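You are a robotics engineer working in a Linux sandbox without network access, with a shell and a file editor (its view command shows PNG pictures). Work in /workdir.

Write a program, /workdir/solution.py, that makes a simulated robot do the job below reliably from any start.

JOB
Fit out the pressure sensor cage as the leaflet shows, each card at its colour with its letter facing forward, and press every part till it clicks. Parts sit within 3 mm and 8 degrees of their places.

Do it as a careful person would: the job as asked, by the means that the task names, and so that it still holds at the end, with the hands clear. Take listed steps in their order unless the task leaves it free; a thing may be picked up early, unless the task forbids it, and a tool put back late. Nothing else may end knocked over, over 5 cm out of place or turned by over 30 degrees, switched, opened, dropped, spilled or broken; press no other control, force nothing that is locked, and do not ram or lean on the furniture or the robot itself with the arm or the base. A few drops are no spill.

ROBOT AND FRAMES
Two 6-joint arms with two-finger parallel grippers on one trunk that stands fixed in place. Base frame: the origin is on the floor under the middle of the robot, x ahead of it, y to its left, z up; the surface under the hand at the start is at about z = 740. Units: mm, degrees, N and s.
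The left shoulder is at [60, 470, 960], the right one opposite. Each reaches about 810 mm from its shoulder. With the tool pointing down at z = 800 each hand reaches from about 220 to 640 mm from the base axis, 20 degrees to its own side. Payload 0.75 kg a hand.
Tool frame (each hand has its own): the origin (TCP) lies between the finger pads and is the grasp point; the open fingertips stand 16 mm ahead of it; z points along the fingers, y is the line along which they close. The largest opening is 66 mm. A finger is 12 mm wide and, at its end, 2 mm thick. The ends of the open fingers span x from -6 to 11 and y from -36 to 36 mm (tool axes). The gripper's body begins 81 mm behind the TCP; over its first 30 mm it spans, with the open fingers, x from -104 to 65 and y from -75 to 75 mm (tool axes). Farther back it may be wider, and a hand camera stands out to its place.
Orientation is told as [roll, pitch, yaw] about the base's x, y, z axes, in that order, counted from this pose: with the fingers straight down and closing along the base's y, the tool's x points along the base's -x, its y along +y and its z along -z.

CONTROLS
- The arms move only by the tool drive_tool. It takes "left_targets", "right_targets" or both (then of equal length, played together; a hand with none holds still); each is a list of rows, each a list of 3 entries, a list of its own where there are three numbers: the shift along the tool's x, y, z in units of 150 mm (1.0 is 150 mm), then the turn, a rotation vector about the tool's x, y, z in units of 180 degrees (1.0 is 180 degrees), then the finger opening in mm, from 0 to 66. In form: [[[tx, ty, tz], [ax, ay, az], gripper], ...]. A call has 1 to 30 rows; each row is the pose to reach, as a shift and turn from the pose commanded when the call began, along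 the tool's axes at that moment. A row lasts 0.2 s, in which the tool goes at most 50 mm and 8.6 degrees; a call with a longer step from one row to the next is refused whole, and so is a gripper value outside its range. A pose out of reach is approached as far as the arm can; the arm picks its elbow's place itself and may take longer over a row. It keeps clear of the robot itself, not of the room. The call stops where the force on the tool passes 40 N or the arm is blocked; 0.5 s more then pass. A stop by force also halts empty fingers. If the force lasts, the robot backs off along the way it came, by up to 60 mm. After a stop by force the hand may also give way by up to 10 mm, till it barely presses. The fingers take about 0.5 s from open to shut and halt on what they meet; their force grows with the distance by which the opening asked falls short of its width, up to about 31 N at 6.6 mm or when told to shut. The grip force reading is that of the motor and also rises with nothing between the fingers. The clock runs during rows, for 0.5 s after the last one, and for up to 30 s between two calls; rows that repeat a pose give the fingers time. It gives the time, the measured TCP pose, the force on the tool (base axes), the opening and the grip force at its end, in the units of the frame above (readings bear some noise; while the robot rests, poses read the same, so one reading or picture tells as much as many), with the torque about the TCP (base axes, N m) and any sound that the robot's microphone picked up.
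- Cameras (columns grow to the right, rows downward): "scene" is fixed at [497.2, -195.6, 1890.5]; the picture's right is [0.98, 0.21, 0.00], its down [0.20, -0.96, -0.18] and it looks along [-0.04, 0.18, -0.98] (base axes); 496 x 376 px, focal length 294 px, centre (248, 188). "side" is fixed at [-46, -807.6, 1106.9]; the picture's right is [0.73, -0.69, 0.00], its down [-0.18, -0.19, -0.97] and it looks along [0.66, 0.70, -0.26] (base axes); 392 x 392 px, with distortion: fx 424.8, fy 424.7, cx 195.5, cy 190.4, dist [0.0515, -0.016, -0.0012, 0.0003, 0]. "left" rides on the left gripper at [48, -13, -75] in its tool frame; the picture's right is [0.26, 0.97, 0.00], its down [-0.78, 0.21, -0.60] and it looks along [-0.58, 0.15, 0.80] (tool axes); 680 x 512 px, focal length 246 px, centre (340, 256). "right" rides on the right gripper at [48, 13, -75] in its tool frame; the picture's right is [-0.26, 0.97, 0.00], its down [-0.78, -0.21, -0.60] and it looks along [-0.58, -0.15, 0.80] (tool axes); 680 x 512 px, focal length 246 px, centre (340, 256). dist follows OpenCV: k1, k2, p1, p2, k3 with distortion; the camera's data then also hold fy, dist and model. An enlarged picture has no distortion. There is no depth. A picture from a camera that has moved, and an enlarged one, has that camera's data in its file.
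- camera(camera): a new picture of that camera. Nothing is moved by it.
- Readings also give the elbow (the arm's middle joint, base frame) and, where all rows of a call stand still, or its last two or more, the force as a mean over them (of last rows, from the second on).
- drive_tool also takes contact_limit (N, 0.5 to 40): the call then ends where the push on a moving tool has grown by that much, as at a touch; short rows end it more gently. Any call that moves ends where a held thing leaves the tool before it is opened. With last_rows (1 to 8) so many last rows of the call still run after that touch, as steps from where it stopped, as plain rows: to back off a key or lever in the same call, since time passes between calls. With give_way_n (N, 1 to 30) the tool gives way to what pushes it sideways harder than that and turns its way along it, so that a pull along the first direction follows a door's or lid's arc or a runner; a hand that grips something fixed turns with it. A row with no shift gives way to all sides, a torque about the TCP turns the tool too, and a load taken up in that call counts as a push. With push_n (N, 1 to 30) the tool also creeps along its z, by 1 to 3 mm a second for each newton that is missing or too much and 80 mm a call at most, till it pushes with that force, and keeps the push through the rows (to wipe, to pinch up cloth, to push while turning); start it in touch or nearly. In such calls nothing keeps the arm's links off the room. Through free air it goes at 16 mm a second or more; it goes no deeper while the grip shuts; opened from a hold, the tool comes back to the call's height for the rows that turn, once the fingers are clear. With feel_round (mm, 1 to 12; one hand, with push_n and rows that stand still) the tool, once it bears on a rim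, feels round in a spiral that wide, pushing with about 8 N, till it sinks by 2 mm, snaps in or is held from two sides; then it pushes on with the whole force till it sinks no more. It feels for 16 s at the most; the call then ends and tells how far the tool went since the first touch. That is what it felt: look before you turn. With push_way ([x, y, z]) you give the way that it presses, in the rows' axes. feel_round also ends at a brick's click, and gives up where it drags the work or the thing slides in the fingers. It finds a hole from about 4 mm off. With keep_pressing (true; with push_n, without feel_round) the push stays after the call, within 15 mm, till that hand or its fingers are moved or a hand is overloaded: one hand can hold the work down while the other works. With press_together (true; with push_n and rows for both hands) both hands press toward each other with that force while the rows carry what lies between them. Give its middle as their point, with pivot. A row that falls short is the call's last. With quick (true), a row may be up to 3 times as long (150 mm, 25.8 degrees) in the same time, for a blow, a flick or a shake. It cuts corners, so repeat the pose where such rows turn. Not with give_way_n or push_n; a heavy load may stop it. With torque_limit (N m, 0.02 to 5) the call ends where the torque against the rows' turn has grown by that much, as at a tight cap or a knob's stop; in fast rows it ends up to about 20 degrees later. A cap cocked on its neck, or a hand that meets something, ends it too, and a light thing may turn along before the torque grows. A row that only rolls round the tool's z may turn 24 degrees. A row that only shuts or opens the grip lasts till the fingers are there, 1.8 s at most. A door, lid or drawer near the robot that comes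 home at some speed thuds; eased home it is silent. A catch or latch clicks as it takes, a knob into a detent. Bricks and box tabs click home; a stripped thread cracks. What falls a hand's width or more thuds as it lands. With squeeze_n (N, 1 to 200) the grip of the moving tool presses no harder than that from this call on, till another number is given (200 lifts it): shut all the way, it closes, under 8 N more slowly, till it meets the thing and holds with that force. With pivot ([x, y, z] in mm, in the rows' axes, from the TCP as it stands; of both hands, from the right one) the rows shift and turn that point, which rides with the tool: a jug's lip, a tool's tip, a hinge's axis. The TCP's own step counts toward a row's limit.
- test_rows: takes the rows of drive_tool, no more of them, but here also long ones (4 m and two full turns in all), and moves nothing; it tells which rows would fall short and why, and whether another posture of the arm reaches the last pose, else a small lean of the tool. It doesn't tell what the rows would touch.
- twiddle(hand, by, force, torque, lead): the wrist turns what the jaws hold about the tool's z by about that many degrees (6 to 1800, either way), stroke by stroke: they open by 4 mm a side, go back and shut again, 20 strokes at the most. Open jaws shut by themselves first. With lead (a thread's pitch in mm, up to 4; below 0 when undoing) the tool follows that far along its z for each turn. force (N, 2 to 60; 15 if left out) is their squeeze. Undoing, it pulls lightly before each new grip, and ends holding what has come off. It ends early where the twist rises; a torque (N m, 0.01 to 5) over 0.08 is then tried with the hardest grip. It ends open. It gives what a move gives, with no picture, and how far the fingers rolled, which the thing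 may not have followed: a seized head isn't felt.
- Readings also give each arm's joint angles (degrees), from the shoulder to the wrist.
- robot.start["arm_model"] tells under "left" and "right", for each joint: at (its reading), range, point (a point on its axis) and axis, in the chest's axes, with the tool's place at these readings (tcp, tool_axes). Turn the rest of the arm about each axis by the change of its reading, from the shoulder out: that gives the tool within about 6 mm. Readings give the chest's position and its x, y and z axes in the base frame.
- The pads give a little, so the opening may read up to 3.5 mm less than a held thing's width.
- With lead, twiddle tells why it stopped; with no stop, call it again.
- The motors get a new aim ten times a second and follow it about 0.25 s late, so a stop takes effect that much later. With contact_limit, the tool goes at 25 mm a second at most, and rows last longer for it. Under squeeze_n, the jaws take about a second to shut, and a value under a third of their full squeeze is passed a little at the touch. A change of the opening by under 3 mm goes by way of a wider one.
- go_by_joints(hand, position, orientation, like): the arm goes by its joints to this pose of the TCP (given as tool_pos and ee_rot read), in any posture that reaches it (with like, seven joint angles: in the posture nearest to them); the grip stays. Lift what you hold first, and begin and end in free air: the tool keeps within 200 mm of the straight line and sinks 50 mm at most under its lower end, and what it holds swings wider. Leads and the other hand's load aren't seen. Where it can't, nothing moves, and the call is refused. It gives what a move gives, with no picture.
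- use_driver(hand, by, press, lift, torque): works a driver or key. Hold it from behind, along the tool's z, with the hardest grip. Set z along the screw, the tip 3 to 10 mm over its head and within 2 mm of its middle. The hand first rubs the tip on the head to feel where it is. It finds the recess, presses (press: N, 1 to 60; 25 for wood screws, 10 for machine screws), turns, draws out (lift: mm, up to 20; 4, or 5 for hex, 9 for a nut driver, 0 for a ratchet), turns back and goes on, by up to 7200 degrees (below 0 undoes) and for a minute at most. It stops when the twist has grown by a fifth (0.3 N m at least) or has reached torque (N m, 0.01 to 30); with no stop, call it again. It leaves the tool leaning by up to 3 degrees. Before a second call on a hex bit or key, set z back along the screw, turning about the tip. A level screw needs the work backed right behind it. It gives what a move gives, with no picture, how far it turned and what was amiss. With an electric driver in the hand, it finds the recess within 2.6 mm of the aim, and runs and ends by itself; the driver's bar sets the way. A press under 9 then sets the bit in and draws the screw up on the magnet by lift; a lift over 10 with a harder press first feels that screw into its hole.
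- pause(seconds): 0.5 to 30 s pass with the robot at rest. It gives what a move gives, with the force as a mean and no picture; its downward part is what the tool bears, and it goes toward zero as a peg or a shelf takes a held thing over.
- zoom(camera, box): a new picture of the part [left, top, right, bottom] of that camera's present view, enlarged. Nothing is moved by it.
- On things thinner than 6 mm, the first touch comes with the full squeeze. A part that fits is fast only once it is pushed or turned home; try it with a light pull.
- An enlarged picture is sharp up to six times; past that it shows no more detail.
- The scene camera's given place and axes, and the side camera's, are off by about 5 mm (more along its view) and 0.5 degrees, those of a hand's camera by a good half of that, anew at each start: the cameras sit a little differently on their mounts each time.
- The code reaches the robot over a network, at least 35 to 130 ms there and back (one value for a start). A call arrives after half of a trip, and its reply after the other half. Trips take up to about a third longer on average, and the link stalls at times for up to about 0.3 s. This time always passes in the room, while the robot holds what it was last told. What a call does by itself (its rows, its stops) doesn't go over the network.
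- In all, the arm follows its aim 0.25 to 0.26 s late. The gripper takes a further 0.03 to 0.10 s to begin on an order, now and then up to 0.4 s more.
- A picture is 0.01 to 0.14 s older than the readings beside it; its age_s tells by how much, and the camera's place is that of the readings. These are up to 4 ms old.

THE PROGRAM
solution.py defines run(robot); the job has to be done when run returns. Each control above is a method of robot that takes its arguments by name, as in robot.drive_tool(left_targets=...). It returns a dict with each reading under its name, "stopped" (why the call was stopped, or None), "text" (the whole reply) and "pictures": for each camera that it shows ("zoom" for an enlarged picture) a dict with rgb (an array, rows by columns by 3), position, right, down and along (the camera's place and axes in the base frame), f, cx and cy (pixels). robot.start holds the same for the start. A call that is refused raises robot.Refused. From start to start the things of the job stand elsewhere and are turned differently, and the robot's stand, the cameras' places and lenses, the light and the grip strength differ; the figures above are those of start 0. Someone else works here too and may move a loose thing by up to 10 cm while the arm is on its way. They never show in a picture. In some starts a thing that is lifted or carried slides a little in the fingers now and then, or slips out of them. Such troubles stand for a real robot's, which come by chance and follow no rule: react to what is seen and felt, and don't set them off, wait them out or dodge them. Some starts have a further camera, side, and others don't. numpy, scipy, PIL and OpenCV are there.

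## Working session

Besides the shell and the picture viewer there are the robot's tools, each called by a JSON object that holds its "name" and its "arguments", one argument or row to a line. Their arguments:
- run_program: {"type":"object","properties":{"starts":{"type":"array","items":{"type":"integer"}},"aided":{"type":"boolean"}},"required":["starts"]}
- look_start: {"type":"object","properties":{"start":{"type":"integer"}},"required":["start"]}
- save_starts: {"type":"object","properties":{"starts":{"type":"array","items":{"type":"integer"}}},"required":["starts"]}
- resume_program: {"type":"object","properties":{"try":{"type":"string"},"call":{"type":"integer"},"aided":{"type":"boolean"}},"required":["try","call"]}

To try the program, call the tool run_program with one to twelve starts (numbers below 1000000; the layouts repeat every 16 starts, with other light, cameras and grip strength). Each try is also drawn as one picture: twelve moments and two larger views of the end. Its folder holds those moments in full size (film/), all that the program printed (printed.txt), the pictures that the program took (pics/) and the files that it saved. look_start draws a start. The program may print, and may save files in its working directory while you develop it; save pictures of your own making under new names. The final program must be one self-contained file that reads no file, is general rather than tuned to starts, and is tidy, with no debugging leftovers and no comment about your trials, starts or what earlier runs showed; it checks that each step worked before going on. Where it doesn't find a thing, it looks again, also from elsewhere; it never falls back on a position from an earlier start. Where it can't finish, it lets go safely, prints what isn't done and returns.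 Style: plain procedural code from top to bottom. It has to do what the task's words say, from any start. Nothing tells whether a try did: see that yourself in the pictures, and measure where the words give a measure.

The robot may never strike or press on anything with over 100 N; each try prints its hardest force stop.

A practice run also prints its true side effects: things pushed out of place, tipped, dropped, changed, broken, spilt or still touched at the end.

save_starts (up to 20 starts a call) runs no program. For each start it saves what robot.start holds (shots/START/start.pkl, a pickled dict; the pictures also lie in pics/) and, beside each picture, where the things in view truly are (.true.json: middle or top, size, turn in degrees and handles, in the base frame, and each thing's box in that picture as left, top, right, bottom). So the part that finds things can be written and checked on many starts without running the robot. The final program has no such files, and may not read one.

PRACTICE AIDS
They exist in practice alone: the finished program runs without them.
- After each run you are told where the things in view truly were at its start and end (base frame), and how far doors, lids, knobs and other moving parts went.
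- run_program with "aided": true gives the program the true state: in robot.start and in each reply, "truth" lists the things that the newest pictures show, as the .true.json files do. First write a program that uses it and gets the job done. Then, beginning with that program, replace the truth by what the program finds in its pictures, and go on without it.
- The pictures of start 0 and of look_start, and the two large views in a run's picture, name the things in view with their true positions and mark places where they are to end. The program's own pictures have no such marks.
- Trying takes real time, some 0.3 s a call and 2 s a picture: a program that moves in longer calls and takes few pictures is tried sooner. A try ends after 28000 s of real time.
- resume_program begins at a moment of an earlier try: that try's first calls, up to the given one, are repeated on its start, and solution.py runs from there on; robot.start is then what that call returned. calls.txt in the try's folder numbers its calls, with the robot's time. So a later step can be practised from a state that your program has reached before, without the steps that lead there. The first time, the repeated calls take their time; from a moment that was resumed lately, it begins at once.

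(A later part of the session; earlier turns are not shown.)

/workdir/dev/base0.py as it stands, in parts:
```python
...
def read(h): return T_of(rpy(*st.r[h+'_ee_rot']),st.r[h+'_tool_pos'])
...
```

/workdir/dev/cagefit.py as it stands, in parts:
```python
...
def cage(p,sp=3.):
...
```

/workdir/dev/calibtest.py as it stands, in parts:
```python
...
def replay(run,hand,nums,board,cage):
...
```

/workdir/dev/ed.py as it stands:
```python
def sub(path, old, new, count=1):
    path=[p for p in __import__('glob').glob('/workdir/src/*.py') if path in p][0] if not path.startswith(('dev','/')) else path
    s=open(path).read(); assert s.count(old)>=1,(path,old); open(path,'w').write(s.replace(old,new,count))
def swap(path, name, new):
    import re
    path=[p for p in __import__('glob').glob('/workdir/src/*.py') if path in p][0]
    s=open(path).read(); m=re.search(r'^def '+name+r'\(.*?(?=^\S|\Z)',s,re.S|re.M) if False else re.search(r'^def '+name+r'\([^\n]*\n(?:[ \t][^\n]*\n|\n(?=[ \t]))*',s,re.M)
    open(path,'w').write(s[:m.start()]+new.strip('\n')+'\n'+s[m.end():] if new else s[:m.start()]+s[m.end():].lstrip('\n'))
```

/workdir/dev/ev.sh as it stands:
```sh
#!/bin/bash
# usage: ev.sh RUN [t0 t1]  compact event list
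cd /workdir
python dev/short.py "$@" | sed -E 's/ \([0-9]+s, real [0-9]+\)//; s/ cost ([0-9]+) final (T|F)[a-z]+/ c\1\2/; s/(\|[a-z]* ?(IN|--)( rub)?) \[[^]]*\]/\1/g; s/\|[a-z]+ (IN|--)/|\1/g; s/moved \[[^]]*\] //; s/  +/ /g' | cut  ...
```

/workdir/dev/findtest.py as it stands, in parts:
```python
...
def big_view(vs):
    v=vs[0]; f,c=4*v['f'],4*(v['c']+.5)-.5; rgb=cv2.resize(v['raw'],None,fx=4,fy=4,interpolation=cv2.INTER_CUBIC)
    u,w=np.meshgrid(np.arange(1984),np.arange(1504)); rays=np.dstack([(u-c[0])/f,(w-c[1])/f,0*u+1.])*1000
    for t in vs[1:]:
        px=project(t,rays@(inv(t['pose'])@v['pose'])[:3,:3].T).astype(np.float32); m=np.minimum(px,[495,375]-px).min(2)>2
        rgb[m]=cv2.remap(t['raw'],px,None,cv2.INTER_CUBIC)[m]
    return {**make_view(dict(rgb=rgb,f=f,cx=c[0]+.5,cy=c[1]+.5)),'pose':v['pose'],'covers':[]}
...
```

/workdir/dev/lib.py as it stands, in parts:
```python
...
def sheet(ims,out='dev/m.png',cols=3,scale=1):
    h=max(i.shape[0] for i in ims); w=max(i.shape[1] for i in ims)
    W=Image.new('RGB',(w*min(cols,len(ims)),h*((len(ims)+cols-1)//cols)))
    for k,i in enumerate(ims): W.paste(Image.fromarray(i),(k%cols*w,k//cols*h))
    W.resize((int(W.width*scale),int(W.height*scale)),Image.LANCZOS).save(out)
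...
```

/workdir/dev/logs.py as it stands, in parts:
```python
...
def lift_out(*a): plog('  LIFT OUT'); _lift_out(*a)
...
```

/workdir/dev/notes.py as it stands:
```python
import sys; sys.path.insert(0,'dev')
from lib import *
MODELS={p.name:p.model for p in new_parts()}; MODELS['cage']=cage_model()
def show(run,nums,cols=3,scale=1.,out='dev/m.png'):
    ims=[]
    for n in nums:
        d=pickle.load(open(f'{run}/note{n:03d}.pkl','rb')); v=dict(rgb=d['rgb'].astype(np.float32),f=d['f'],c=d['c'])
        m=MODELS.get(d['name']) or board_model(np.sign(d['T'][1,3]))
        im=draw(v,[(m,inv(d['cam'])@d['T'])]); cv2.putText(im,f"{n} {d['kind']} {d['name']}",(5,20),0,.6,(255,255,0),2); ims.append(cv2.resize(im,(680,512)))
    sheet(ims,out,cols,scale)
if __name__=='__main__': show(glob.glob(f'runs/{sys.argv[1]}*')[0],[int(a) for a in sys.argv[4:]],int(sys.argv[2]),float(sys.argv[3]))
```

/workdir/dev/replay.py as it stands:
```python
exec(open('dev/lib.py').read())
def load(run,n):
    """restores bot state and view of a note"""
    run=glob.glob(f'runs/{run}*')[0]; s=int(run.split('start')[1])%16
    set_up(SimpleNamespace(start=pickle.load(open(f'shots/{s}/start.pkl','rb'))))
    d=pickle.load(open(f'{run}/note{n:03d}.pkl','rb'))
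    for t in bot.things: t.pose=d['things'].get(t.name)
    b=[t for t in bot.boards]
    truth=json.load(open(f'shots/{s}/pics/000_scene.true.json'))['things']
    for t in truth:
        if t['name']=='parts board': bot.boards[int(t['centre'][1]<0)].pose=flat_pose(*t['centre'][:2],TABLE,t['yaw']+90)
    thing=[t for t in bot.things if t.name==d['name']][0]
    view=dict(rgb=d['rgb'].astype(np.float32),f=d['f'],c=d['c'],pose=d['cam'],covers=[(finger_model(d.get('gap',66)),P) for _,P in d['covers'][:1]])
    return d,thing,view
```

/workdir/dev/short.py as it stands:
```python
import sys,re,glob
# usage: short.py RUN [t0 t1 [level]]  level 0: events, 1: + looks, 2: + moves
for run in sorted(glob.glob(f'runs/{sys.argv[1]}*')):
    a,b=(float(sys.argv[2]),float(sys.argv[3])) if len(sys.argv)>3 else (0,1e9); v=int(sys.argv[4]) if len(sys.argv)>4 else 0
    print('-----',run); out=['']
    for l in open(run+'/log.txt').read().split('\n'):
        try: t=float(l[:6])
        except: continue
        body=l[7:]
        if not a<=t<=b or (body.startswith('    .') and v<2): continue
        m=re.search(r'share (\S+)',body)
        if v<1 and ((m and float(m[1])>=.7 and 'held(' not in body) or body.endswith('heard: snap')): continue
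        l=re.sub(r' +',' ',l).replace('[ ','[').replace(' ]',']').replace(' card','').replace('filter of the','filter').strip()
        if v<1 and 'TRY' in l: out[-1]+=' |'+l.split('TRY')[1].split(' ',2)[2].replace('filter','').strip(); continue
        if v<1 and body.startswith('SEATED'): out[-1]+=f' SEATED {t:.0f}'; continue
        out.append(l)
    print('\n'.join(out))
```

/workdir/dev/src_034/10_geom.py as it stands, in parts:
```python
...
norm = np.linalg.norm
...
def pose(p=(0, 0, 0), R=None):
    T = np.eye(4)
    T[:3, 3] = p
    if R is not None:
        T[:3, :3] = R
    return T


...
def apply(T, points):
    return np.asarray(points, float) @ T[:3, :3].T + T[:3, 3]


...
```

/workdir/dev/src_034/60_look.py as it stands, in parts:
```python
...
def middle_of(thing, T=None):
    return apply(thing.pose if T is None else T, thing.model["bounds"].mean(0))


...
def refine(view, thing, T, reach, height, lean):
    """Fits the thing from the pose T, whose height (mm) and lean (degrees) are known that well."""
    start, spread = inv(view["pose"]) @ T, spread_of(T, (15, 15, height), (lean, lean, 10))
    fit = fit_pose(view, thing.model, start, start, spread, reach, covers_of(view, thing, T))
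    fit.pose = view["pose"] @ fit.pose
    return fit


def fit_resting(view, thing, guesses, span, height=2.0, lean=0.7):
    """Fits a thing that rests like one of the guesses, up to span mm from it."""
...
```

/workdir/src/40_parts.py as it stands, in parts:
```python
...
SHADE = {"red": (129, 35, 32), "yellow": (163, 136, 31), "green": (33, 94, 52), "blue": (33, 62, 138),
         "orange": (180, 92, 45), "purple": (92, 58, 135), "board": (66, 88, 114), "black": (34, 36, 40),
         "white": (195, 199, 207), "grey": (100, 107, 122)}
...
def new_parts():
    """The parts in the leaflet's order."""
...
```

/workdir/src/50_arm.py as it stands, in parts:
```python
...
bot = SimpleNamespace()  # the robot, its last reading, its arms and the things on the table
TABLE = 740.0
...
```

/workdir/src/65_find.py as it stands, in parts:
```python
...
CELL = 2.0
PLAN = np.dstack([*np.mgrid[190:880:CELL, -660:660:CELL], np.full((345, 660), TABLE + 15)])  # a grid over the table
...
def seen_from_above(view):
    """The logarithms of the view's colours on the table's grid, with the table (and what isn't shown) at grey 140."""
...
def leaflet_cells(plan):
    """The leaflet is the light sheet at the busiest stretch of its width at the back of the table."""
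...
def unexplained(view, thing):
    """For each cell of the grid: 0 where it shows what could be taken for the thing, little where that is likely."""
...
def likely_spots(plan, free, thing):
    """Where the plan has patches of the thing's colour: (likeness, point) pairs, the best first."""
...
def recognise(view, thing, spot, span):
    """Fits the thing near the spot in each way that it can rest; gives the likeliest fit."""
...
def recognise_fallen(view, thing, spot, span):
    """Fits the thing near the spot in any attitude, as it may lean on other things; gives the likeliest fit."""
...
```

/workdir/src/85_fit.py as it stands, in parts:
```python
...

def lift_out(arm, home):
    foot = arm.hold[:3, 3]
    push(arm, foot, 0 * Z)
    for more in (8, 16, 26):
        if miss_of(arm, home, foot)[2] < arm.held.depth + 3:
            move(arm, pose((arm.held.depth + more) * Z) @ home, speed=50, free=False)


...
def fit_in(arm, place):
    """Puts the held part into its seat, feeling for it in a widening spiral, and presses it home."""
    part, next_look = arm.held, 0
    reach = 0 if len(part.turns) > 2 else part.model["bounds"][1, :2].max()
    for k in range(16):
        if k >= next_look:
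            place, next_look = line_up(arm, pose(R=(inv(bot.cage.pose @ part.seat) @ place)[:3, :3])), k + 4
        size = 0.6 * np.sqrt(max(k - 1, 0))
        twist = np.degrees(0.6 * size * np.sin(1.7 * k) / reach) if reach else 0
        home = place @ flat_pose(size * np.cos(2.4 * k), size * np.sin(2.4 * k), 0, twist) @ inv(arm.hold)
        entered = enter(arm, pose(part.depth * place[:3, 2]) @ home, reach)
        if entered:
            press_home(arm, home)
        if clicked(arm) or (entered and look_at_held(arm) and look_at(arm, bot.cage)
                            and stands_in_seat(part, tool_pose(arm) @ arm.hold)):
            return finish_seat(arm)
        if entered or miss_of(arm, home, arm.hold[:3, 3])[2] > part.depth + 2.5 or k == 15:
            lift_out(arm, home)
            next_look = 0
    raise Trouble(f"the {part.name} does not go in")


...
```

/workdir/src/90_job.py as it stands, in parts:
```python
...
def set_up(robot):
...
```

```bash
cd /workdir && dev/ev.sh 038_start120 820 895 | cut -c1-200; grep -n "^.*#1[12][0-9] " runs/038_start120/log.txt | cut -c1-170 | head -20; python dev/notes.py 038_start120 3 0.6 120 121 122 123 124 126
```

```text
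----- runs/038_start120

843.3 #117 held(0.51) fuse carrier share 0.64 at [351.2 -85.8 879.5] up 0.99
843.3 TROUBLE the fuse carrier has to be taken anew
843.3 #119 held(0.76) fuse carrier share 0.78 at [351.4 -86.5 880.3] up 0.99
854.6 #120 look(0.00) fuse carrier share 0.01 at [359.2 -296.3 740.1] up 1.0
856.3 #121 inspect fuse carrier share 0.16 at [371.8 -291. 740.] up 1.0
861.4 #122 inspect fuse carrier share 0.00 at [327.7 -293.7 740.] up 1.0
861.4 INSPECTED fuse carrier (array([390., -286., 739.]), array([0.02, -0.04, 1.]))
861.4 == fuse carrier right c12T w 19.0 tilts 2 0 to [352. -80.]
894.4 #126 held(0.64) fuse carrier share 0.66 at [354.6 -87.6 869.] up 1.0
656: 783.3 #110 look terminal block share 0.99 moved [-0.1  1.  -0.3  0.5 -0.  -0.1] at [469.7   1.4 739.8] up 1.0
663: 793.6 #111 held terminal block share 0.90 moved [ 0.2  0.6  0.4 -0.5 -0.2  0.1] at [350.5 153.8 874.5] up 1.0
664: 793.6 #112 look cage share 0.86 moved [-1.8 -2.8  0.8 -0.5 -0.6  0.3] at [342.8  34.1 740.2] up 1.0
666: 795.7 #113 held terminal block share 0.90 moved [ 0.1  0.1  0.1  0.  -0.2  0.1] at [351.  153.3 781.7] up 1.0
667: 795.7 #114 look cage share 0.88 moved [-0.7 -0.2  0.2 -0.2 -0.3 -0.2] at [342.1  33.8 740.3] up 1.0
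683: 812.5 #115 inspect fuse carrier share 0.89 moved [-2.4  1.3  2.7  0.3  0.2  4.7] at [ 620.7 -376.3  742.5] up 1.0
687: 828.5 #116 look fuse carrier share 0.82 moved [-0.4 -0.6  2.   0.3 -0.1 -1.2] at [ 620.2 -376.8  744.5] up 1.0
698: 843.3 #117 held(0.51) fuse carrier share 0.64 moved [-1.1  4.3  4.1  7.3  2.   0.2] at [351.2 -85.8 879.5] up 0.99
699: 843.3 #118 look cage share 0.85 moved [ 2.2  3.7 -0.2  0.5  0.6 -0. ] at [344.3  37.6 740.1] up 1.0
701: 843.3 #119 held(0.76) fuse carrier share 0.78 moved [ 0.2 -0.6  0.7 -1.1 -0.5 -0. ] at [351.4 -86.5 880.3] up 0.99
708: 854.6 #120 look(0.00) fuse carrier share 0.01 moved [15.5  4.7  0.1 -0.2 -0.   0. ] at [ 359.2 -296.3  740.1] up 1.0
710: 856.3 #121 inspect fuse carrier share 0.16 moved [28.2 10.  -0.   0.   0.   0.1] at [ 371.8 -291.   740. ] up 1.0
712: 861.4 #122 inspect fuse carrier share 0.00 moved [-15.9   7.3  -0.   -0.    0.   -0. ] at [ 327.7 -293.7  740. ] up 1.0
713: 861.4 #123 fallen fuse carrier share 0.87 moved [  46.7   15.1  -18.2    2.9    0.1 -119.1] at [ 390.3 -285.9  721.8] up 1.0
714: 861.4 #124 fallen fuse carrier share 0.85 moved [  45.7   13.3  -21.3    0.1   -0.5 -161. ] at [ 389.4 -287.7  718.7] up 1.0
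718: 881.5 #125 look fuse carrier share 0.79 moved [-0.5 -1.3  0.7 -0.5  0.1 -1.6] at [ 389.9 -287.1  722.4] up 1.0
727: 894.4 #126 held(0.64) fuse carrier share 0.66 moved [ 0.3 -0.8  1.2 -0.   0.4 -0. ] at [354.6 -87.6 869. ] up 1.0
728: 894.4 #127 look cage share 0.83 moved [-0.2 -0.1  0.1  0.2 -0.3  0.2] at [344.   37.5 740.2] up 1.0
730: 896.9 #128 held(0.68) fuse carrier share 0.71 moved [ 0.1 -0.4 -0.4 -1.6 -0.4 -0. ] at [356.6 -80.  787.9] up 1.0
731: 896.9 #129 look cage share 0.85 moved [-0.   0.2  0.2 -0.  -0.3 -0.1] at [344.   37.7 740.4] up 1.0
```

View /workdir/dev/m.png

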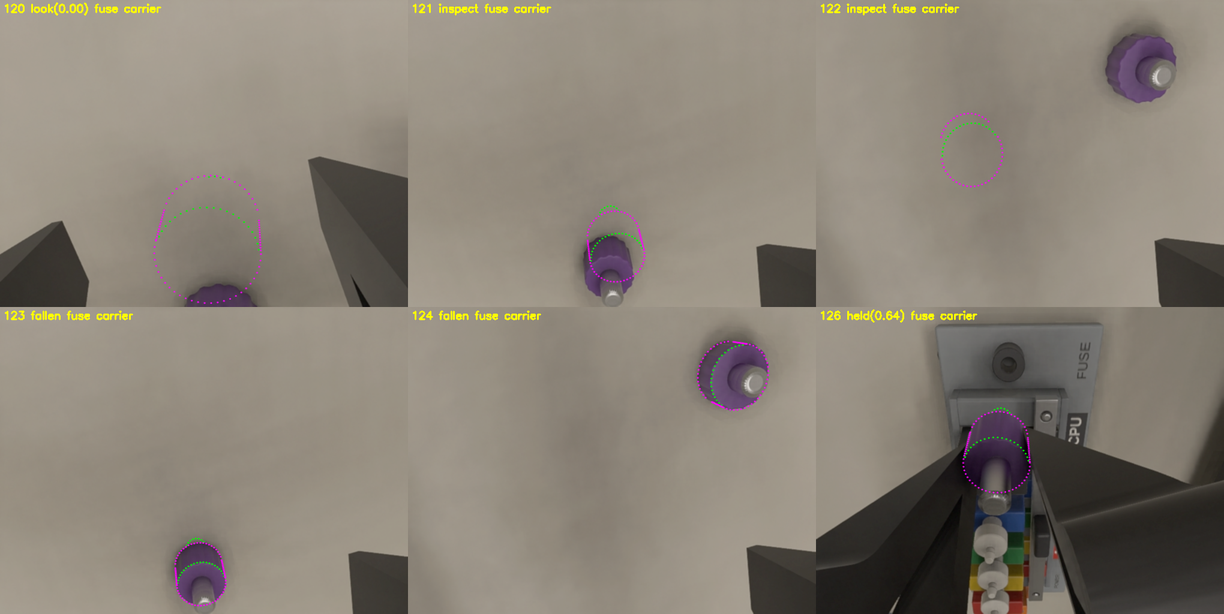

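```bash
cd /workdir && cat > dev/sunk.py <<'EOF'
exec(open('dev/lib.py').read())
parts={p.name:p for p in new_parts()}
out=[]
for f in sorted(glob.glob('runs/03[2-8]*/note*.pkl')):
    d=pickle.load(open(f,'rb'))
    if d['name'] in parts and not d['kind'].startswith('held'):
        out.append((apply(d['T'],parts[d['name']].model['corners'])[:,2].min()-TABLE,f,d['kind'],d['name']))
out.sort()
print(len(out))
for o in out[:25]: print(round(o[0],1),*o[1:])
EOF
OMP_NUM_THREADS=1 timeout 550 python dev/sunk.py; df -h /workdir | tail -1
```

```text
2007
-38.8 runs/033_start96/note291.pkl fallen filter of the blue card
-33.9 runs/038_start125/note110.pkl fallen filter of the blue card
-28.9 runs/033_start96/note170.pkl fallen filter of the green card
-27.9 runs/038_start125/note163.pkl fallen filter of the blue card
-27.8 runs/038_start125/note196.pkl fallen filter of the blue card
-23.8 runs/038_start125/note201.pkl fallen filter of the blue card
-22.0 runs/038_start125/note182.pkl fallen filter of the blue card
-21.6 runs/038_start125/note153.pkl fallen filter of the blue card
-21.5 runs/033_start96/note226.pkl fallen filter of the blue card
-21.3 runs/038_start120/note124.pkl fallen fuse carrier
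-21.3 runs/038_start125/note172.pkl fallen filter of the blue card
-21.1 runs/038_start125/note213.pkl fallen filter of the blue card
-21.0 runs/033_start96/note225.pkl fallen filter of the blue card
-20.8 runs/038_start125/note140.pkl fallen filter of the blue card
-20.4 runs/038_start125/note191.pkl fallen filter of the blue card
-20.3 runs/033_start96/note204.pkl fallen filter of the blue card
-20.1 runs/038_start116/note075.pkl fallen filter of the blue card
-20.0 runs/033_start96/note134.pkl fallen filter of the red card
-20.0 runs/038_start125/note168.pkl fallen filter of the blue card
-19.9 runs/038_start125/note178.pkl fallen filter of the blue card
-18.6 runs/038_start125/note158.pkl fallen filter of the blue card
-18.4 runs/038_start120/note123.pkl fallen fuse carrier
-18.2 runs/033_start96/note189.pkl fallen filter of the blue card
-17.7 runs/038_start120/note125.pkl look fuse carrier
-17.6 runs/033_start96/note276.pkl fallen filter of the blue card
/dev/vda        252G   19G   63G  23% /
```

```bash
cd /workdir && sed -i 's/^for o in out\[:25\].*/for o in [o for o in out if o[2]!="fallen"][:16]: print(round(o[0],1),*o[1:])/' dev/sunk.py && OMP_NUM_THREADS=1 timeout 550 python dev/sunk.py
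```

```text
2007
-17.7 runs/038_start120/note125.pkl look fuse carrier
-10.5 runs/032_start80/note096.pkl inspect black card
-7.1 runs/033_start100/note073.pkl inspect lock bar
-5.0 runs/038_start126/note051.pkl inspect lock bar
-4.9 runs/033_start99/note233.pkl look fuse carrier
-4.9 runs/038_start116/note097.pkl look(0.72) fuse carrier
-3.2 runs/032_start84/note107.pkl look fuse carrier
-3.2 runs/032_start82/note095.pkl inspect filter of the blue card
-3.2 runs/038_start115/note078.pkl inspect filter of the blue card
-3.1 runs/033_start96/note029.pkl look fuse carrier
-2.8 runs/034_start110/note062.pkl inspect lock bar
-2.6 runs/034_start110/note063.pkl inspect lock bar
-2.6 runs/033_start99/note230.pkl inspect fuse carrier
-2.5 runs/038_start122/note103.pkl look fuse carrier
-2.5 runs/034_start105/note112.pkl look fuse carrier
-2.5 runs/034_start106/note099.pkl look fuse carrier
```

```bash
cd /workdir && cat > dev/e1.py <<'EOF'
exec(open('dev/ed.py').read())
sub('60_', '''    fit.pose = view["pose"] @ fit.pose
    return fit
''', '''    fit.pose = view["pose"] @ fit.pose
    if not thing.big and apply(fit.pose, thing.model["corners"])[:, 2].min() < TABLE - 9:
        fit.share, fit.evidence = 0.0, -np.inf
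    return fit
''')
sub('60_', '''(degrees) are known that well."""''', '''(degrees) are known that well; no part sinks into the table."""''')
sub('85_', '''    part, next_look = arm.held, 0
''', '''    part, next_look, lifts = arm.held, 0, 0
''')
sub('85_', '''            lift_out(arm, home)
            next_look = 0
''', '''            lift_out(arm, home)
            next_look, lifts = 0, lifts + 1
        if lifts > 4:
            break
''')
EOF
python dev/e1.py; cat > dev/f120.py <<'EOF'
exec(open('dev/replay.py').read())
d1,thing,v1=load('038_start120',121); d2,thing,v2=load('038_start120',122)
spot=np.array([343.6,-301,757.]); views=[v1,v2]
fits=[recognise(v,thing,spot,25) for v in views]+[recognise_fallen(v,thing,spot,35) for v in views]
for f in fits: print(round(f.share,2),round(f.evidence),middle_of(thing,f.pose).round(),f.pose[:3,2].round(2))
pairs = [[refine(view, thing, fit.pose, 4, 3, 2) for view in views] for fit in fits]
one, other = max(pairs, key=lambda pair: pair[0].evidence + pair[1].evidence)
for f in (one,other): print('best',round(f.share,2),round(f.evidence),middle_of(thing,f.pose).round(),f.pose[:3,2].round(2))
EOF
OMP_NUM_THREADS=1 python dev/f120.py; for r in runs/03[2-8]*; do awk -v r=$r '/==/{n=0} /LIFT OUT/{n++; if(n>m)m=n} END{if(m>2)print r,m}' $r/log.txt; done
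```

```text
0.16 -29 [ 372. -291.  757.] [-0. -0.  1.]
0.01 -28 [ 327. -295.  757.] [0. 0. 1.]
0.57 2 [ 385. -289.  750.] [ 0.73  0.37 -0.58]
0.54 -1 [ 384. -285.  758.] [ 0.48 -0.25 -0.84]
best 0.57 2 [ 385. -289.  750.] [ 0.73  0.37 -0.58]
best 0.24 -32 [ 384. -288.  751.] [ 0.74  0.35 -0.58]
runs/038_start120 7
```

```bash
cd /workdir && OMP_NUM_THREADS=1 timeout 500 python dev/f125.py 038_start125 86; cat dev/findtest.py
```

```text
0.74 [208.   2.] 0.30 score 0.28
0.45 [796. 658.] 0.00 score 0.00
0.30 [286. 200.] 0.13 score 0.09
0.28 [308. -74.] 0.71 score 0.49
0.28 [ 298. -126.] 0.00 score 0.00
0.27 [ 374. -152.] 0.33 score 0.22
0.23 [ 466. -364.] 0.93 score 0.60
0.23 [326.  28.] 0.81 score 0.52
0.23 [ 360. -130.] 0.69 score 0.44
0.20 [246.  88.] 0.34 score 0.21
import sys; sys.path.insert(0,'dev')
from ortho import load
exec(open('dev/lib.py').read())
CANDS=[]
_recognise=recognise
def recognise(view,thing,spot,span):
    r=_recognise(view,thing,spot,span); CANDS.append((thing.name.split()[0],round(float(r.share),2),r.pose[:2,3].round())); return r
def big_view(vs):
    v=vs[0]; f,c=4*v['f'],4*(v['c']+.5)-.5; rgb=cv2.resize(v['raw'],None,fx=4,fy=4,interpolation=cv2.INTER_CUBIC)
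    u,w=np.meshgrid(np.arange(1984),np.arange(1504)); rays=np.dstack([(u-c[0])/f,(w-c[1])/f,0*u+1.])*1000
    for t in vs[1:]:
        px=project(t,rays@(inv(t['pose'])@v['pose'])[:3,:3].T).astype(np.float32); m=np.minimum(px,[495,375]-px).min(2)>2
        rgb[m]=cv2.remap(t['raw'],px,None,cv2.INTER_CUBIC)[m]
    return {**make_view(dict(rgb=rgb,f=f,cx=c[0]+.5,cy=c[1]+.5)),'pose':v['pose'],'covers':[]}
def one(s):
    vs,tr=load(s); view=big_view(vs); t0=time.time(); CANDS.clear()
    st=pickle.load(open(f'shots/{s}/start.pkl','rb')); set_up(SimpleNamespace(start=st)); bot.reading=dict(st)
    for h,k in(('left',1),('right',-1)): bot.reading[h+'_tool_pos']=[220,520*k,980]; bot.reading[h+'_ee_rot']=[0,0,0]
    find_things(view); out=f'{s} {time.time()-t0:.0f}s '; errs=[]
    for t in bot.things:
        key={'cage':'sensor cage','parts':'parts board','filter':'line filter'}.get(t.name.split()[0],t.name.split()[0])
        c=[k for k in CANDS if k[0]==t.name.split()[0]]
        if t.pose is None: out+=f' MISSING {t.name[:8]} '+' '.join(f'{x[1]}{x[2]}' for x in c[:3])+' '; continue
        m=middle_of(t); k=min([k for k in tr if k['name'].startswith(key)],key=lambda k:norm(m-k['centre']))
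        if key=='parts board' and norm(m-k['centre'])>300: continue
        errs.append((t,k,m-k['centre'],c))
    off=np.median([e[2] for e in errs],0); out+=f'off {off[:2].round()} ' 
    for t,k,e,c in errs:
        tilt=angle_between(t.pose[:3,2],Z); dy=wrap(yaw_of(t.pose)-k['yaw']-90,360/len(t.turns)) if tilt<45 and len(t.turns)<3 else 0
        if k['tilt']>45: out+=f'[{t.name[:6]} lies] '
        if norm((e-off)[:2])>7 or abs(e[2])>9 or abs(dy)>5 or abs(tilt-k['tilt'])>15: out+=f'BAD {t.name[:8]} {(e-off*[1,1,0]).round()} dyaw {dy:.0f} tilt {tilt:.0f}/{k["tilt"]} '
    return out
if __name__=='__main__':
    from multiprocessing import Pool
    print('\n'.join(Pool(2).map(one,[int(a) for a in sys.argv[1:]] or range(16))))
```

```bash
cd /workdir && cat >> dev/f120.py <<'EOF'
spot=np.array([389,-287,755.])
for v in views:
    f=recognise(v,thing,spot,25); print('at spot',round(f.share,2),round(f.evidence),middle_of(thing,f.pose).round(),f.pose[:3,2].round(2))
EOF
OMP_NUM_THREADS=1 python dev/f120.py | tail -2; OMP_NUM_THREADS=1 timeout 550 python dev/findtest.py
```

```text
at spot 0.93 33 [ 389. -287.  755.] [ 0.02  0.01 -1.  ]
at spot 0.86 29 [ 388. -287.  755.] [ 0.01 -0.01 -1.  ]
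0 10s off [-2. -3.] 
1 11s off [-1. -2.] 
2 7s  MISSING filter o 0.97[408. -65.] 0.85[ 362. -234.] 0.69[ 673. -492.] off [9. 7.] [filter lies] [fuse c lies] 
3 9s off [-2. -2.] [filter lies] 
4 9s off [ 6. -1.] 
5 14s off [-6. -7.] 
6 9s off [-4.  6.] [termin lies] [fuse c lies] 
7 10s off [4. 2.] 
8 14s off [11.  1.] 
9 11s off [ -8. -13.] [termin lies] 
10 8s off [ 6. -8.] 
11 10s off [ 3. -1.] 
12 10s off [2. 2.] 
13 7s off [11.  3.] [fuse c lies] 
14 12s off [  3. -11.] 
15 13s off [-2.  5.] 
```

```bash
cd /workdir && cat > dev/f2.py <<'EOF'
import sys; sys.path.insert(0,'dev')
exec(open('dev/findtest.py').read().split("if __name__")[0])
s=2
vs,tr=load(s); view=big_view(vs)
print(one(s)); print([(k['name'],np.round(k['centre']),k['tilt']) for k in tr if 'filter' in k['name']])
print([middle_of(t).round() for t in bot.parts if 'filter' in t.name and t.pose is not None])
plan=seen_from_above(view); thing=bot.parts[9]
im=np.clip(np.exp(plan)-25,0,255); free=unexplained(view,thing)
im2=im*(0.4+0.6*free[...,None])
print([(round(float(l),2),p[:2]) for l,p in likely_spots(plan,free,thing)]); print(thing.hints)
sheet([im[::-1,::-1].astype(np.uint8),im2[::-1,::-1].astype(np.uint8)],cols=1,scale=1.3)
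EOF
OMP_NUM_THREADS=1 python dev/f2.py
```

```text
2 7s  MISSING filter o 0.97[408. -65.] 0.85[ 362. -234.] 0.69[ 673. -492.] off [9. 7.] [filter lies] [fuse c lies] 
[('line filter', array([400., -74., 757.]), 0), ('line filter', array([ 468., -326.,  765.]), 0), ('line filter', array([ 354., -245.,  757.]), 0), ('line filter', array([ 669., -518.,  750.]), 90)]
[array([409., -65., 757.]), array([ 362., -234.,  757.]), array([ 674., -509.,  751.])]
[(0.47, array([ 878., -366.])), (0.47, array([222.,  64.])), (0.47, array([ 620., -190.])), (0.46, array([ 222., -242.])), (0.42, array([ 554., -190.])), (0.42, array([ 674., -476.])), (0.42, array([556., 126.])), (0.4, array([ 210., -208.])), (0.4, array([634., 126.])), (0.38, array([604., 126.]))]
[array([406.28, -67.3 , 750.  ]), array([ 359.67, -239.54,  750.  ])]
```

View /workdir/dev/m.png

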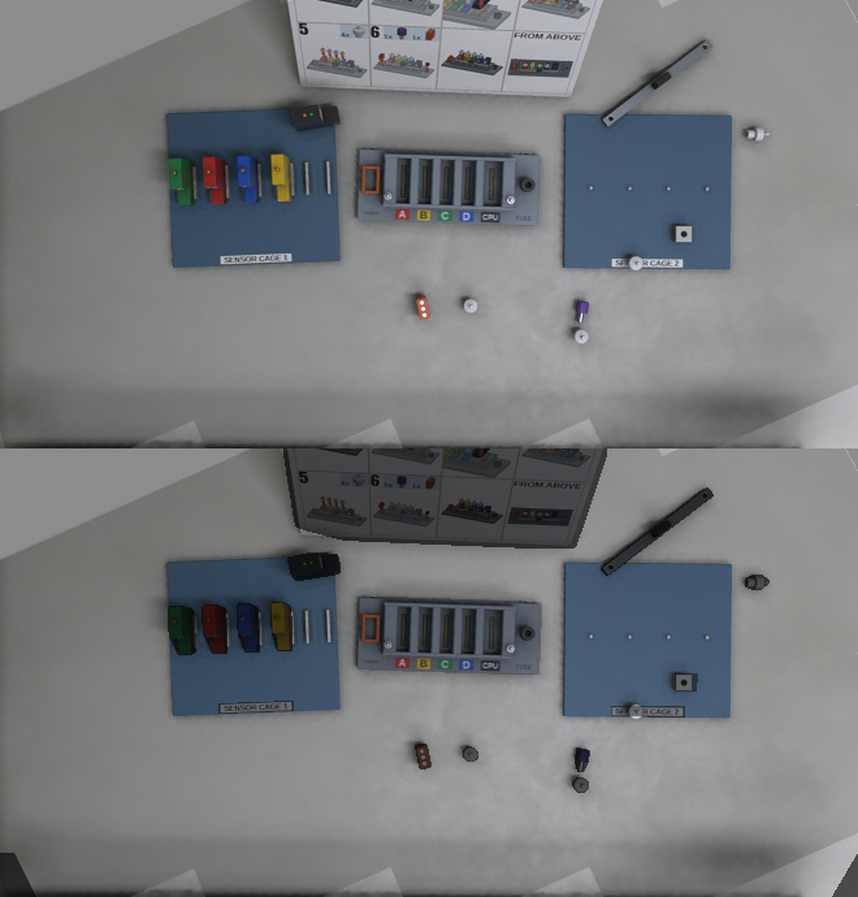

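```bash
cd /workdir && cat dev/f125.py; cat > dev/white.py <<'EOF'
exec(open('dev/lib.py').read())
cache='dev/white.pkl'
if not os.path.exists(cache):
    out=[]
    for run in sorted(glob.glob('runs/03[2-8]_*')):
        fs=sorted(glob.glob(run+'/find000.pkl'))
        if not fs: continue
        s=int(run.split('start')[1]); d=pickle.load(open(fs[0],'rb'))
        set_up(SimpleNamespace(start=pickle.load(open(f'shots/{s%16}/start.pkl','rb')))); bot.reading=d['reading']
        view={**d['view'],'rgb':d['view']['rgb'].astype(np.float32)}
        if view['covers']: continue
        truth=json.load(open(f'shots/{s%16}/pics/000_scene.true.json'))['things']
        plan=seen_from_above(view); bot.leaflet=leaflet_cells(plan)
        for t,(n,T,_) in zip(bot.things,d['things']): t.pose=None if 'filter' in n else T
        if bot.cage.pose is None: continue
        off=bot.cage.pose[:2,3]-np.array([k for k in truth if k['name'].startswith('sensor cage')][0]['centre'][:2])
        out.append((run,plan,unexplained(view,bot.parts[6]).astype(np.float32),[np.array(k['centre'][:2])+off for k in truth if 'filter' in k['name']]))
    pickle.dump(out,open(cache,'wb'))
data=pickle.load(open(cache,'rb')); print(len(data))
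set_up(SimpleNamespace(start=pickle.load(open(f'shots/0/start.pkl','rb')))); thing=bot.parts[6]
def op(a,k,how=cv2.MORPH_OPEN,disc=False): return cv2.morphologyEx(a.astype(np.float32),how,cv2.getStructuringElement(cv2.MORPH_ELLIPSE,(k,k)) if disc else np.ones((k,k)))
def spots(plan,free,var):
    wanted = np.log(np.add(SHADE[thing.colour], 25))
    lighter = plan.mean(2) - wanted.mean(); table=np.log(165)-wanted.mean()
    tint, wanted = plan - plan.mean(2, keepdims=True), wanted - wanted.mean()
    like = np.exp(-(norm(tint - wanted, axis=2) / 0.22) ** 2 - (lighter / 0.5) ** 2)
    narrow,wide=op(lighter,3),op(lighter,15)
    if 'cap' in var: wide=np.maximum(wide,table-0.08)
    if 'close' in var: wide=np.maximum(wide,np.minimum(op(wide,141,cv2.MORPH_CLOSE),table+0.05)-0.03)
    if 'line' in var: wide=np.maximum(*[cv2.morphologyEx(lighter.astype(np.float32),cv2.MORPH_OPEN,np.ones(k)) for k in ((25,1),(1,25))]+[wide][:0]); wide=np.maximum(wide,op(lighter,15))
    like *= np.clip((narrow - wide - 0.03) / 0.15, 0, 1)
    if 'lab' in var: free=np.where(np.isclose(free,.3),.6,free)
    if 'lab1' in var: free=np.where(np.isclose(free,.3),1,free)
    sides = np.sort(np.ptp(thing.model["bounds"], axis=0)) / CELL
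    size = sides[:2].mean()
    like = cv2.GaussianBlur(like * free, (0, 0), 0.3 * size)
    peaks = np.argwhere((like == cv2.dilate(like, np.ones((int(1.3 * size),) * 2))) & (like > 0.1))
    return sorted([(like[i, j], PLAN[i, j]) for i, j in peaks], key=lambda pair: -pair[0])
for var in sys.argv[1:]:
    worst=[]
    for run,plan,free,tr in data:
        sp=spots(plan,free,var.split(','))
        ranks=[min([k for k,(l,p) in enumerate(sp) if norm(p[:2]-t)<20]+[99]) for t in tr]
        worst.append(max(ranks))
    print(var,'>9:',[(r[0][-9:],w) for r,w in zip(data,worst) if w>9],'mean',np.mean(np.minimum(worst,20)).round(1),sorted(worst)[-15:])
EOF
OMP_NUM_THREADS=1 timeout 560 python dev/white.py now cap close line cap,lab line,lab line,lab1 line,cap line,cap,lab line,close,lab
```

```text
import pickle,glob,json,sys
exec(open('dev/replay.py').read())
def load_find(run,n):
    s=int(run.split('start')[1])%16
    set_up(SimpleNamespace(start=pickle.load(open(f'shots/{s}/start.pkl','rb'))))
    d=pickle.load(open(f'runs/{run}/find{n:03d}.pkl','rb')); bot.reading=d['reading']
    for t,(name,T,seated) in zip(bot.things,d['things']):
        t.seated=seated; t.pose=None if (name in d['gone'] and not seated) else T
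    v=d['view']; v['rgb']=v['rgb'].astype(np.float32); return d,v
if __name__=='__main__':
    run,n=sys.argv[1],int(sys.argv[2])
    d,v=load_find(run,0); bot.leaflet=L=leaflet_cells(seen_from_above(v))
    d,v=load_find(run,n); bot.leaflet=L
    plan=seen_from_above(v); f=bot.parts[9]; free=unexplained(v,f)
    im=np.clip(np.exp(plan)-25,0,255); im[...,0]*=1; im[...,2]*=0.5+0.5*free
    im=cv2.resize(im[::-1,::-1],None,fx=2,fy=2).astype(np.uint8).copy()
    for like,spot in likely_spots(plan,free,f):
        fit=recognise(v,f,spot,0.3*f.model['radius']+4); print('%.2f'%like,spot[:2],'%.2f'%fit.share,'score %.2f'%(fit.share*like**.3))
        i,j=(spot[:2]-PLAN[0,0,:2])/CELL; cv2.circle(im,(int(2*(659-j)),int(2*(344-i))),14,(255,0,0),1)
    cv2.imwrite('dev/m.png',im[...,::-1])
41
now >9: [('_start101', 99), ('_start105', 99), ('_start105', 99), ('_start125', 10)] mean 5.7 [5, 5, 6, 6, 7, 7, 7, 8, 9, 9, 9, 10, 99, 99, 99]
cap >9: [('_start101', 99), ('_start105', 99), ('_start105', 99)] mean 4.6 [3, 3, 3, 3, 3, 3, 4, 4, 4, 4, 7, 8, 99, 99, 99]
close >9: [('_start101', 99), ('_start105', 99), ('_start105', 99)] mean 4.4 [3, 3, 3, 3, 3, 3, 3, 3, 3, 4, 5, 8, 99, 99, 99]
line >9: [('_start101', 99), ('_start105', 99), ('_start105', 99)] mean 4.3 [3, 3, 3, 3, 3, 3, 3, 3, 3, 3, 4, 6, 99, 99, 99]
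cap,lab >9: [('_start101', 99), ('_start105', 99), ('_start105', 99)] mean 4.5 [3, 3, 3, 3, 3, 3, 3, 4, 4, 4, 6, 8, 99, 99, 99]
line,lab >9: [('_start101', 99), ('_start105', 99), ('_start105', 99)] mean 4.4 [3, 3, 3, 3, 3, 3, 3, 3, 3, 3, 4, 7, 99, 99, 99]
line,lab1 >9: [('_start101', 99), ('_start105', 99), ('_start105', 99)] mean 5.0 [4, 4, 4, 4, 4, 4, 4, 4, 4, 4, 5, 8, 99, 99, 99]
line,cap >9: [('_start101', 99), ('_start105', 99), ('_start105', 99)] mean 4.3 [3, 3, 3, 3, 3, 3, 3, 3, 3, 3, 4, 6, 99, 99, 99]
line,cap,lab >9: [('_start101', 99), ('_start105', 99), ('_start105', 99)] mean 4.4 [3, 3, 3, 3, 3, 3, 3, 3, 3, 3, 4, 7, 99, 99, 99]
line,close,lab >9: [('_start101', 99), ('_start105', 99), ('_start105', 99)] mean 4.4 [3, 3, 3, 3, 3, 3, 3, 3, 3, 3, 4, 7, 99, 99, 99]
```

```bash
cd /workdir && cat > dev/white2.py <<'EOF'
exec(open('dev/white.py').read())
ims=[]
for run,plan,free,tr in data:
    if run[-3:] in('101','105') and len(ims)<2:
        sp=spots(plan,free,['line'])
        im=(np.clip(np.exp(plan)-25,0,255)*(0.5+0.5*free[...,None]))[::-1,::-1].astype(np.uint8).copy()
        for t in tr:
            i,j=(t-PLAN[0,0,:2])/CELL; cv2.circle(im,(int(659-j),int(344-i)),12,(255,0,0),1)
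        ims.append(im); print(run,np.round(tr),[(round(float(l),2),p[:2]) for l,p in sp[:6]])
sheet(ims,cols=1,scale=1.3)
EOF
OMP_NUM_THREADS=1 python dev/white2.py
```

```text
41
runs/034_start101 [[ 433. -276.]
 [ 487. -253.]
 [ 494. -351.]
 [ 603. -544.]] [(0.68, array([ 486., -258.])), (0.52, array([ 498., -356.])), (0.5, array([ 606., -544.])), (0.42, array([ 432., -276.])), (0.23, array([634.,  64.])), (0.17, array([ 528., -412.]))]
runs/034_start105 [[ 514. -185.]
 [ 395. -196.]
 [ 539. -295.]
 [ 688. -292.]] [(0.74, array([ 514., -186.])), (0.73, array([ 538., -296.])), (0.59, array([ 392., -196.])), (0.58, array([ 686., -292.])), (0.17, array([540., 136.])), (0.17, array([ 512., -346.]))]
```

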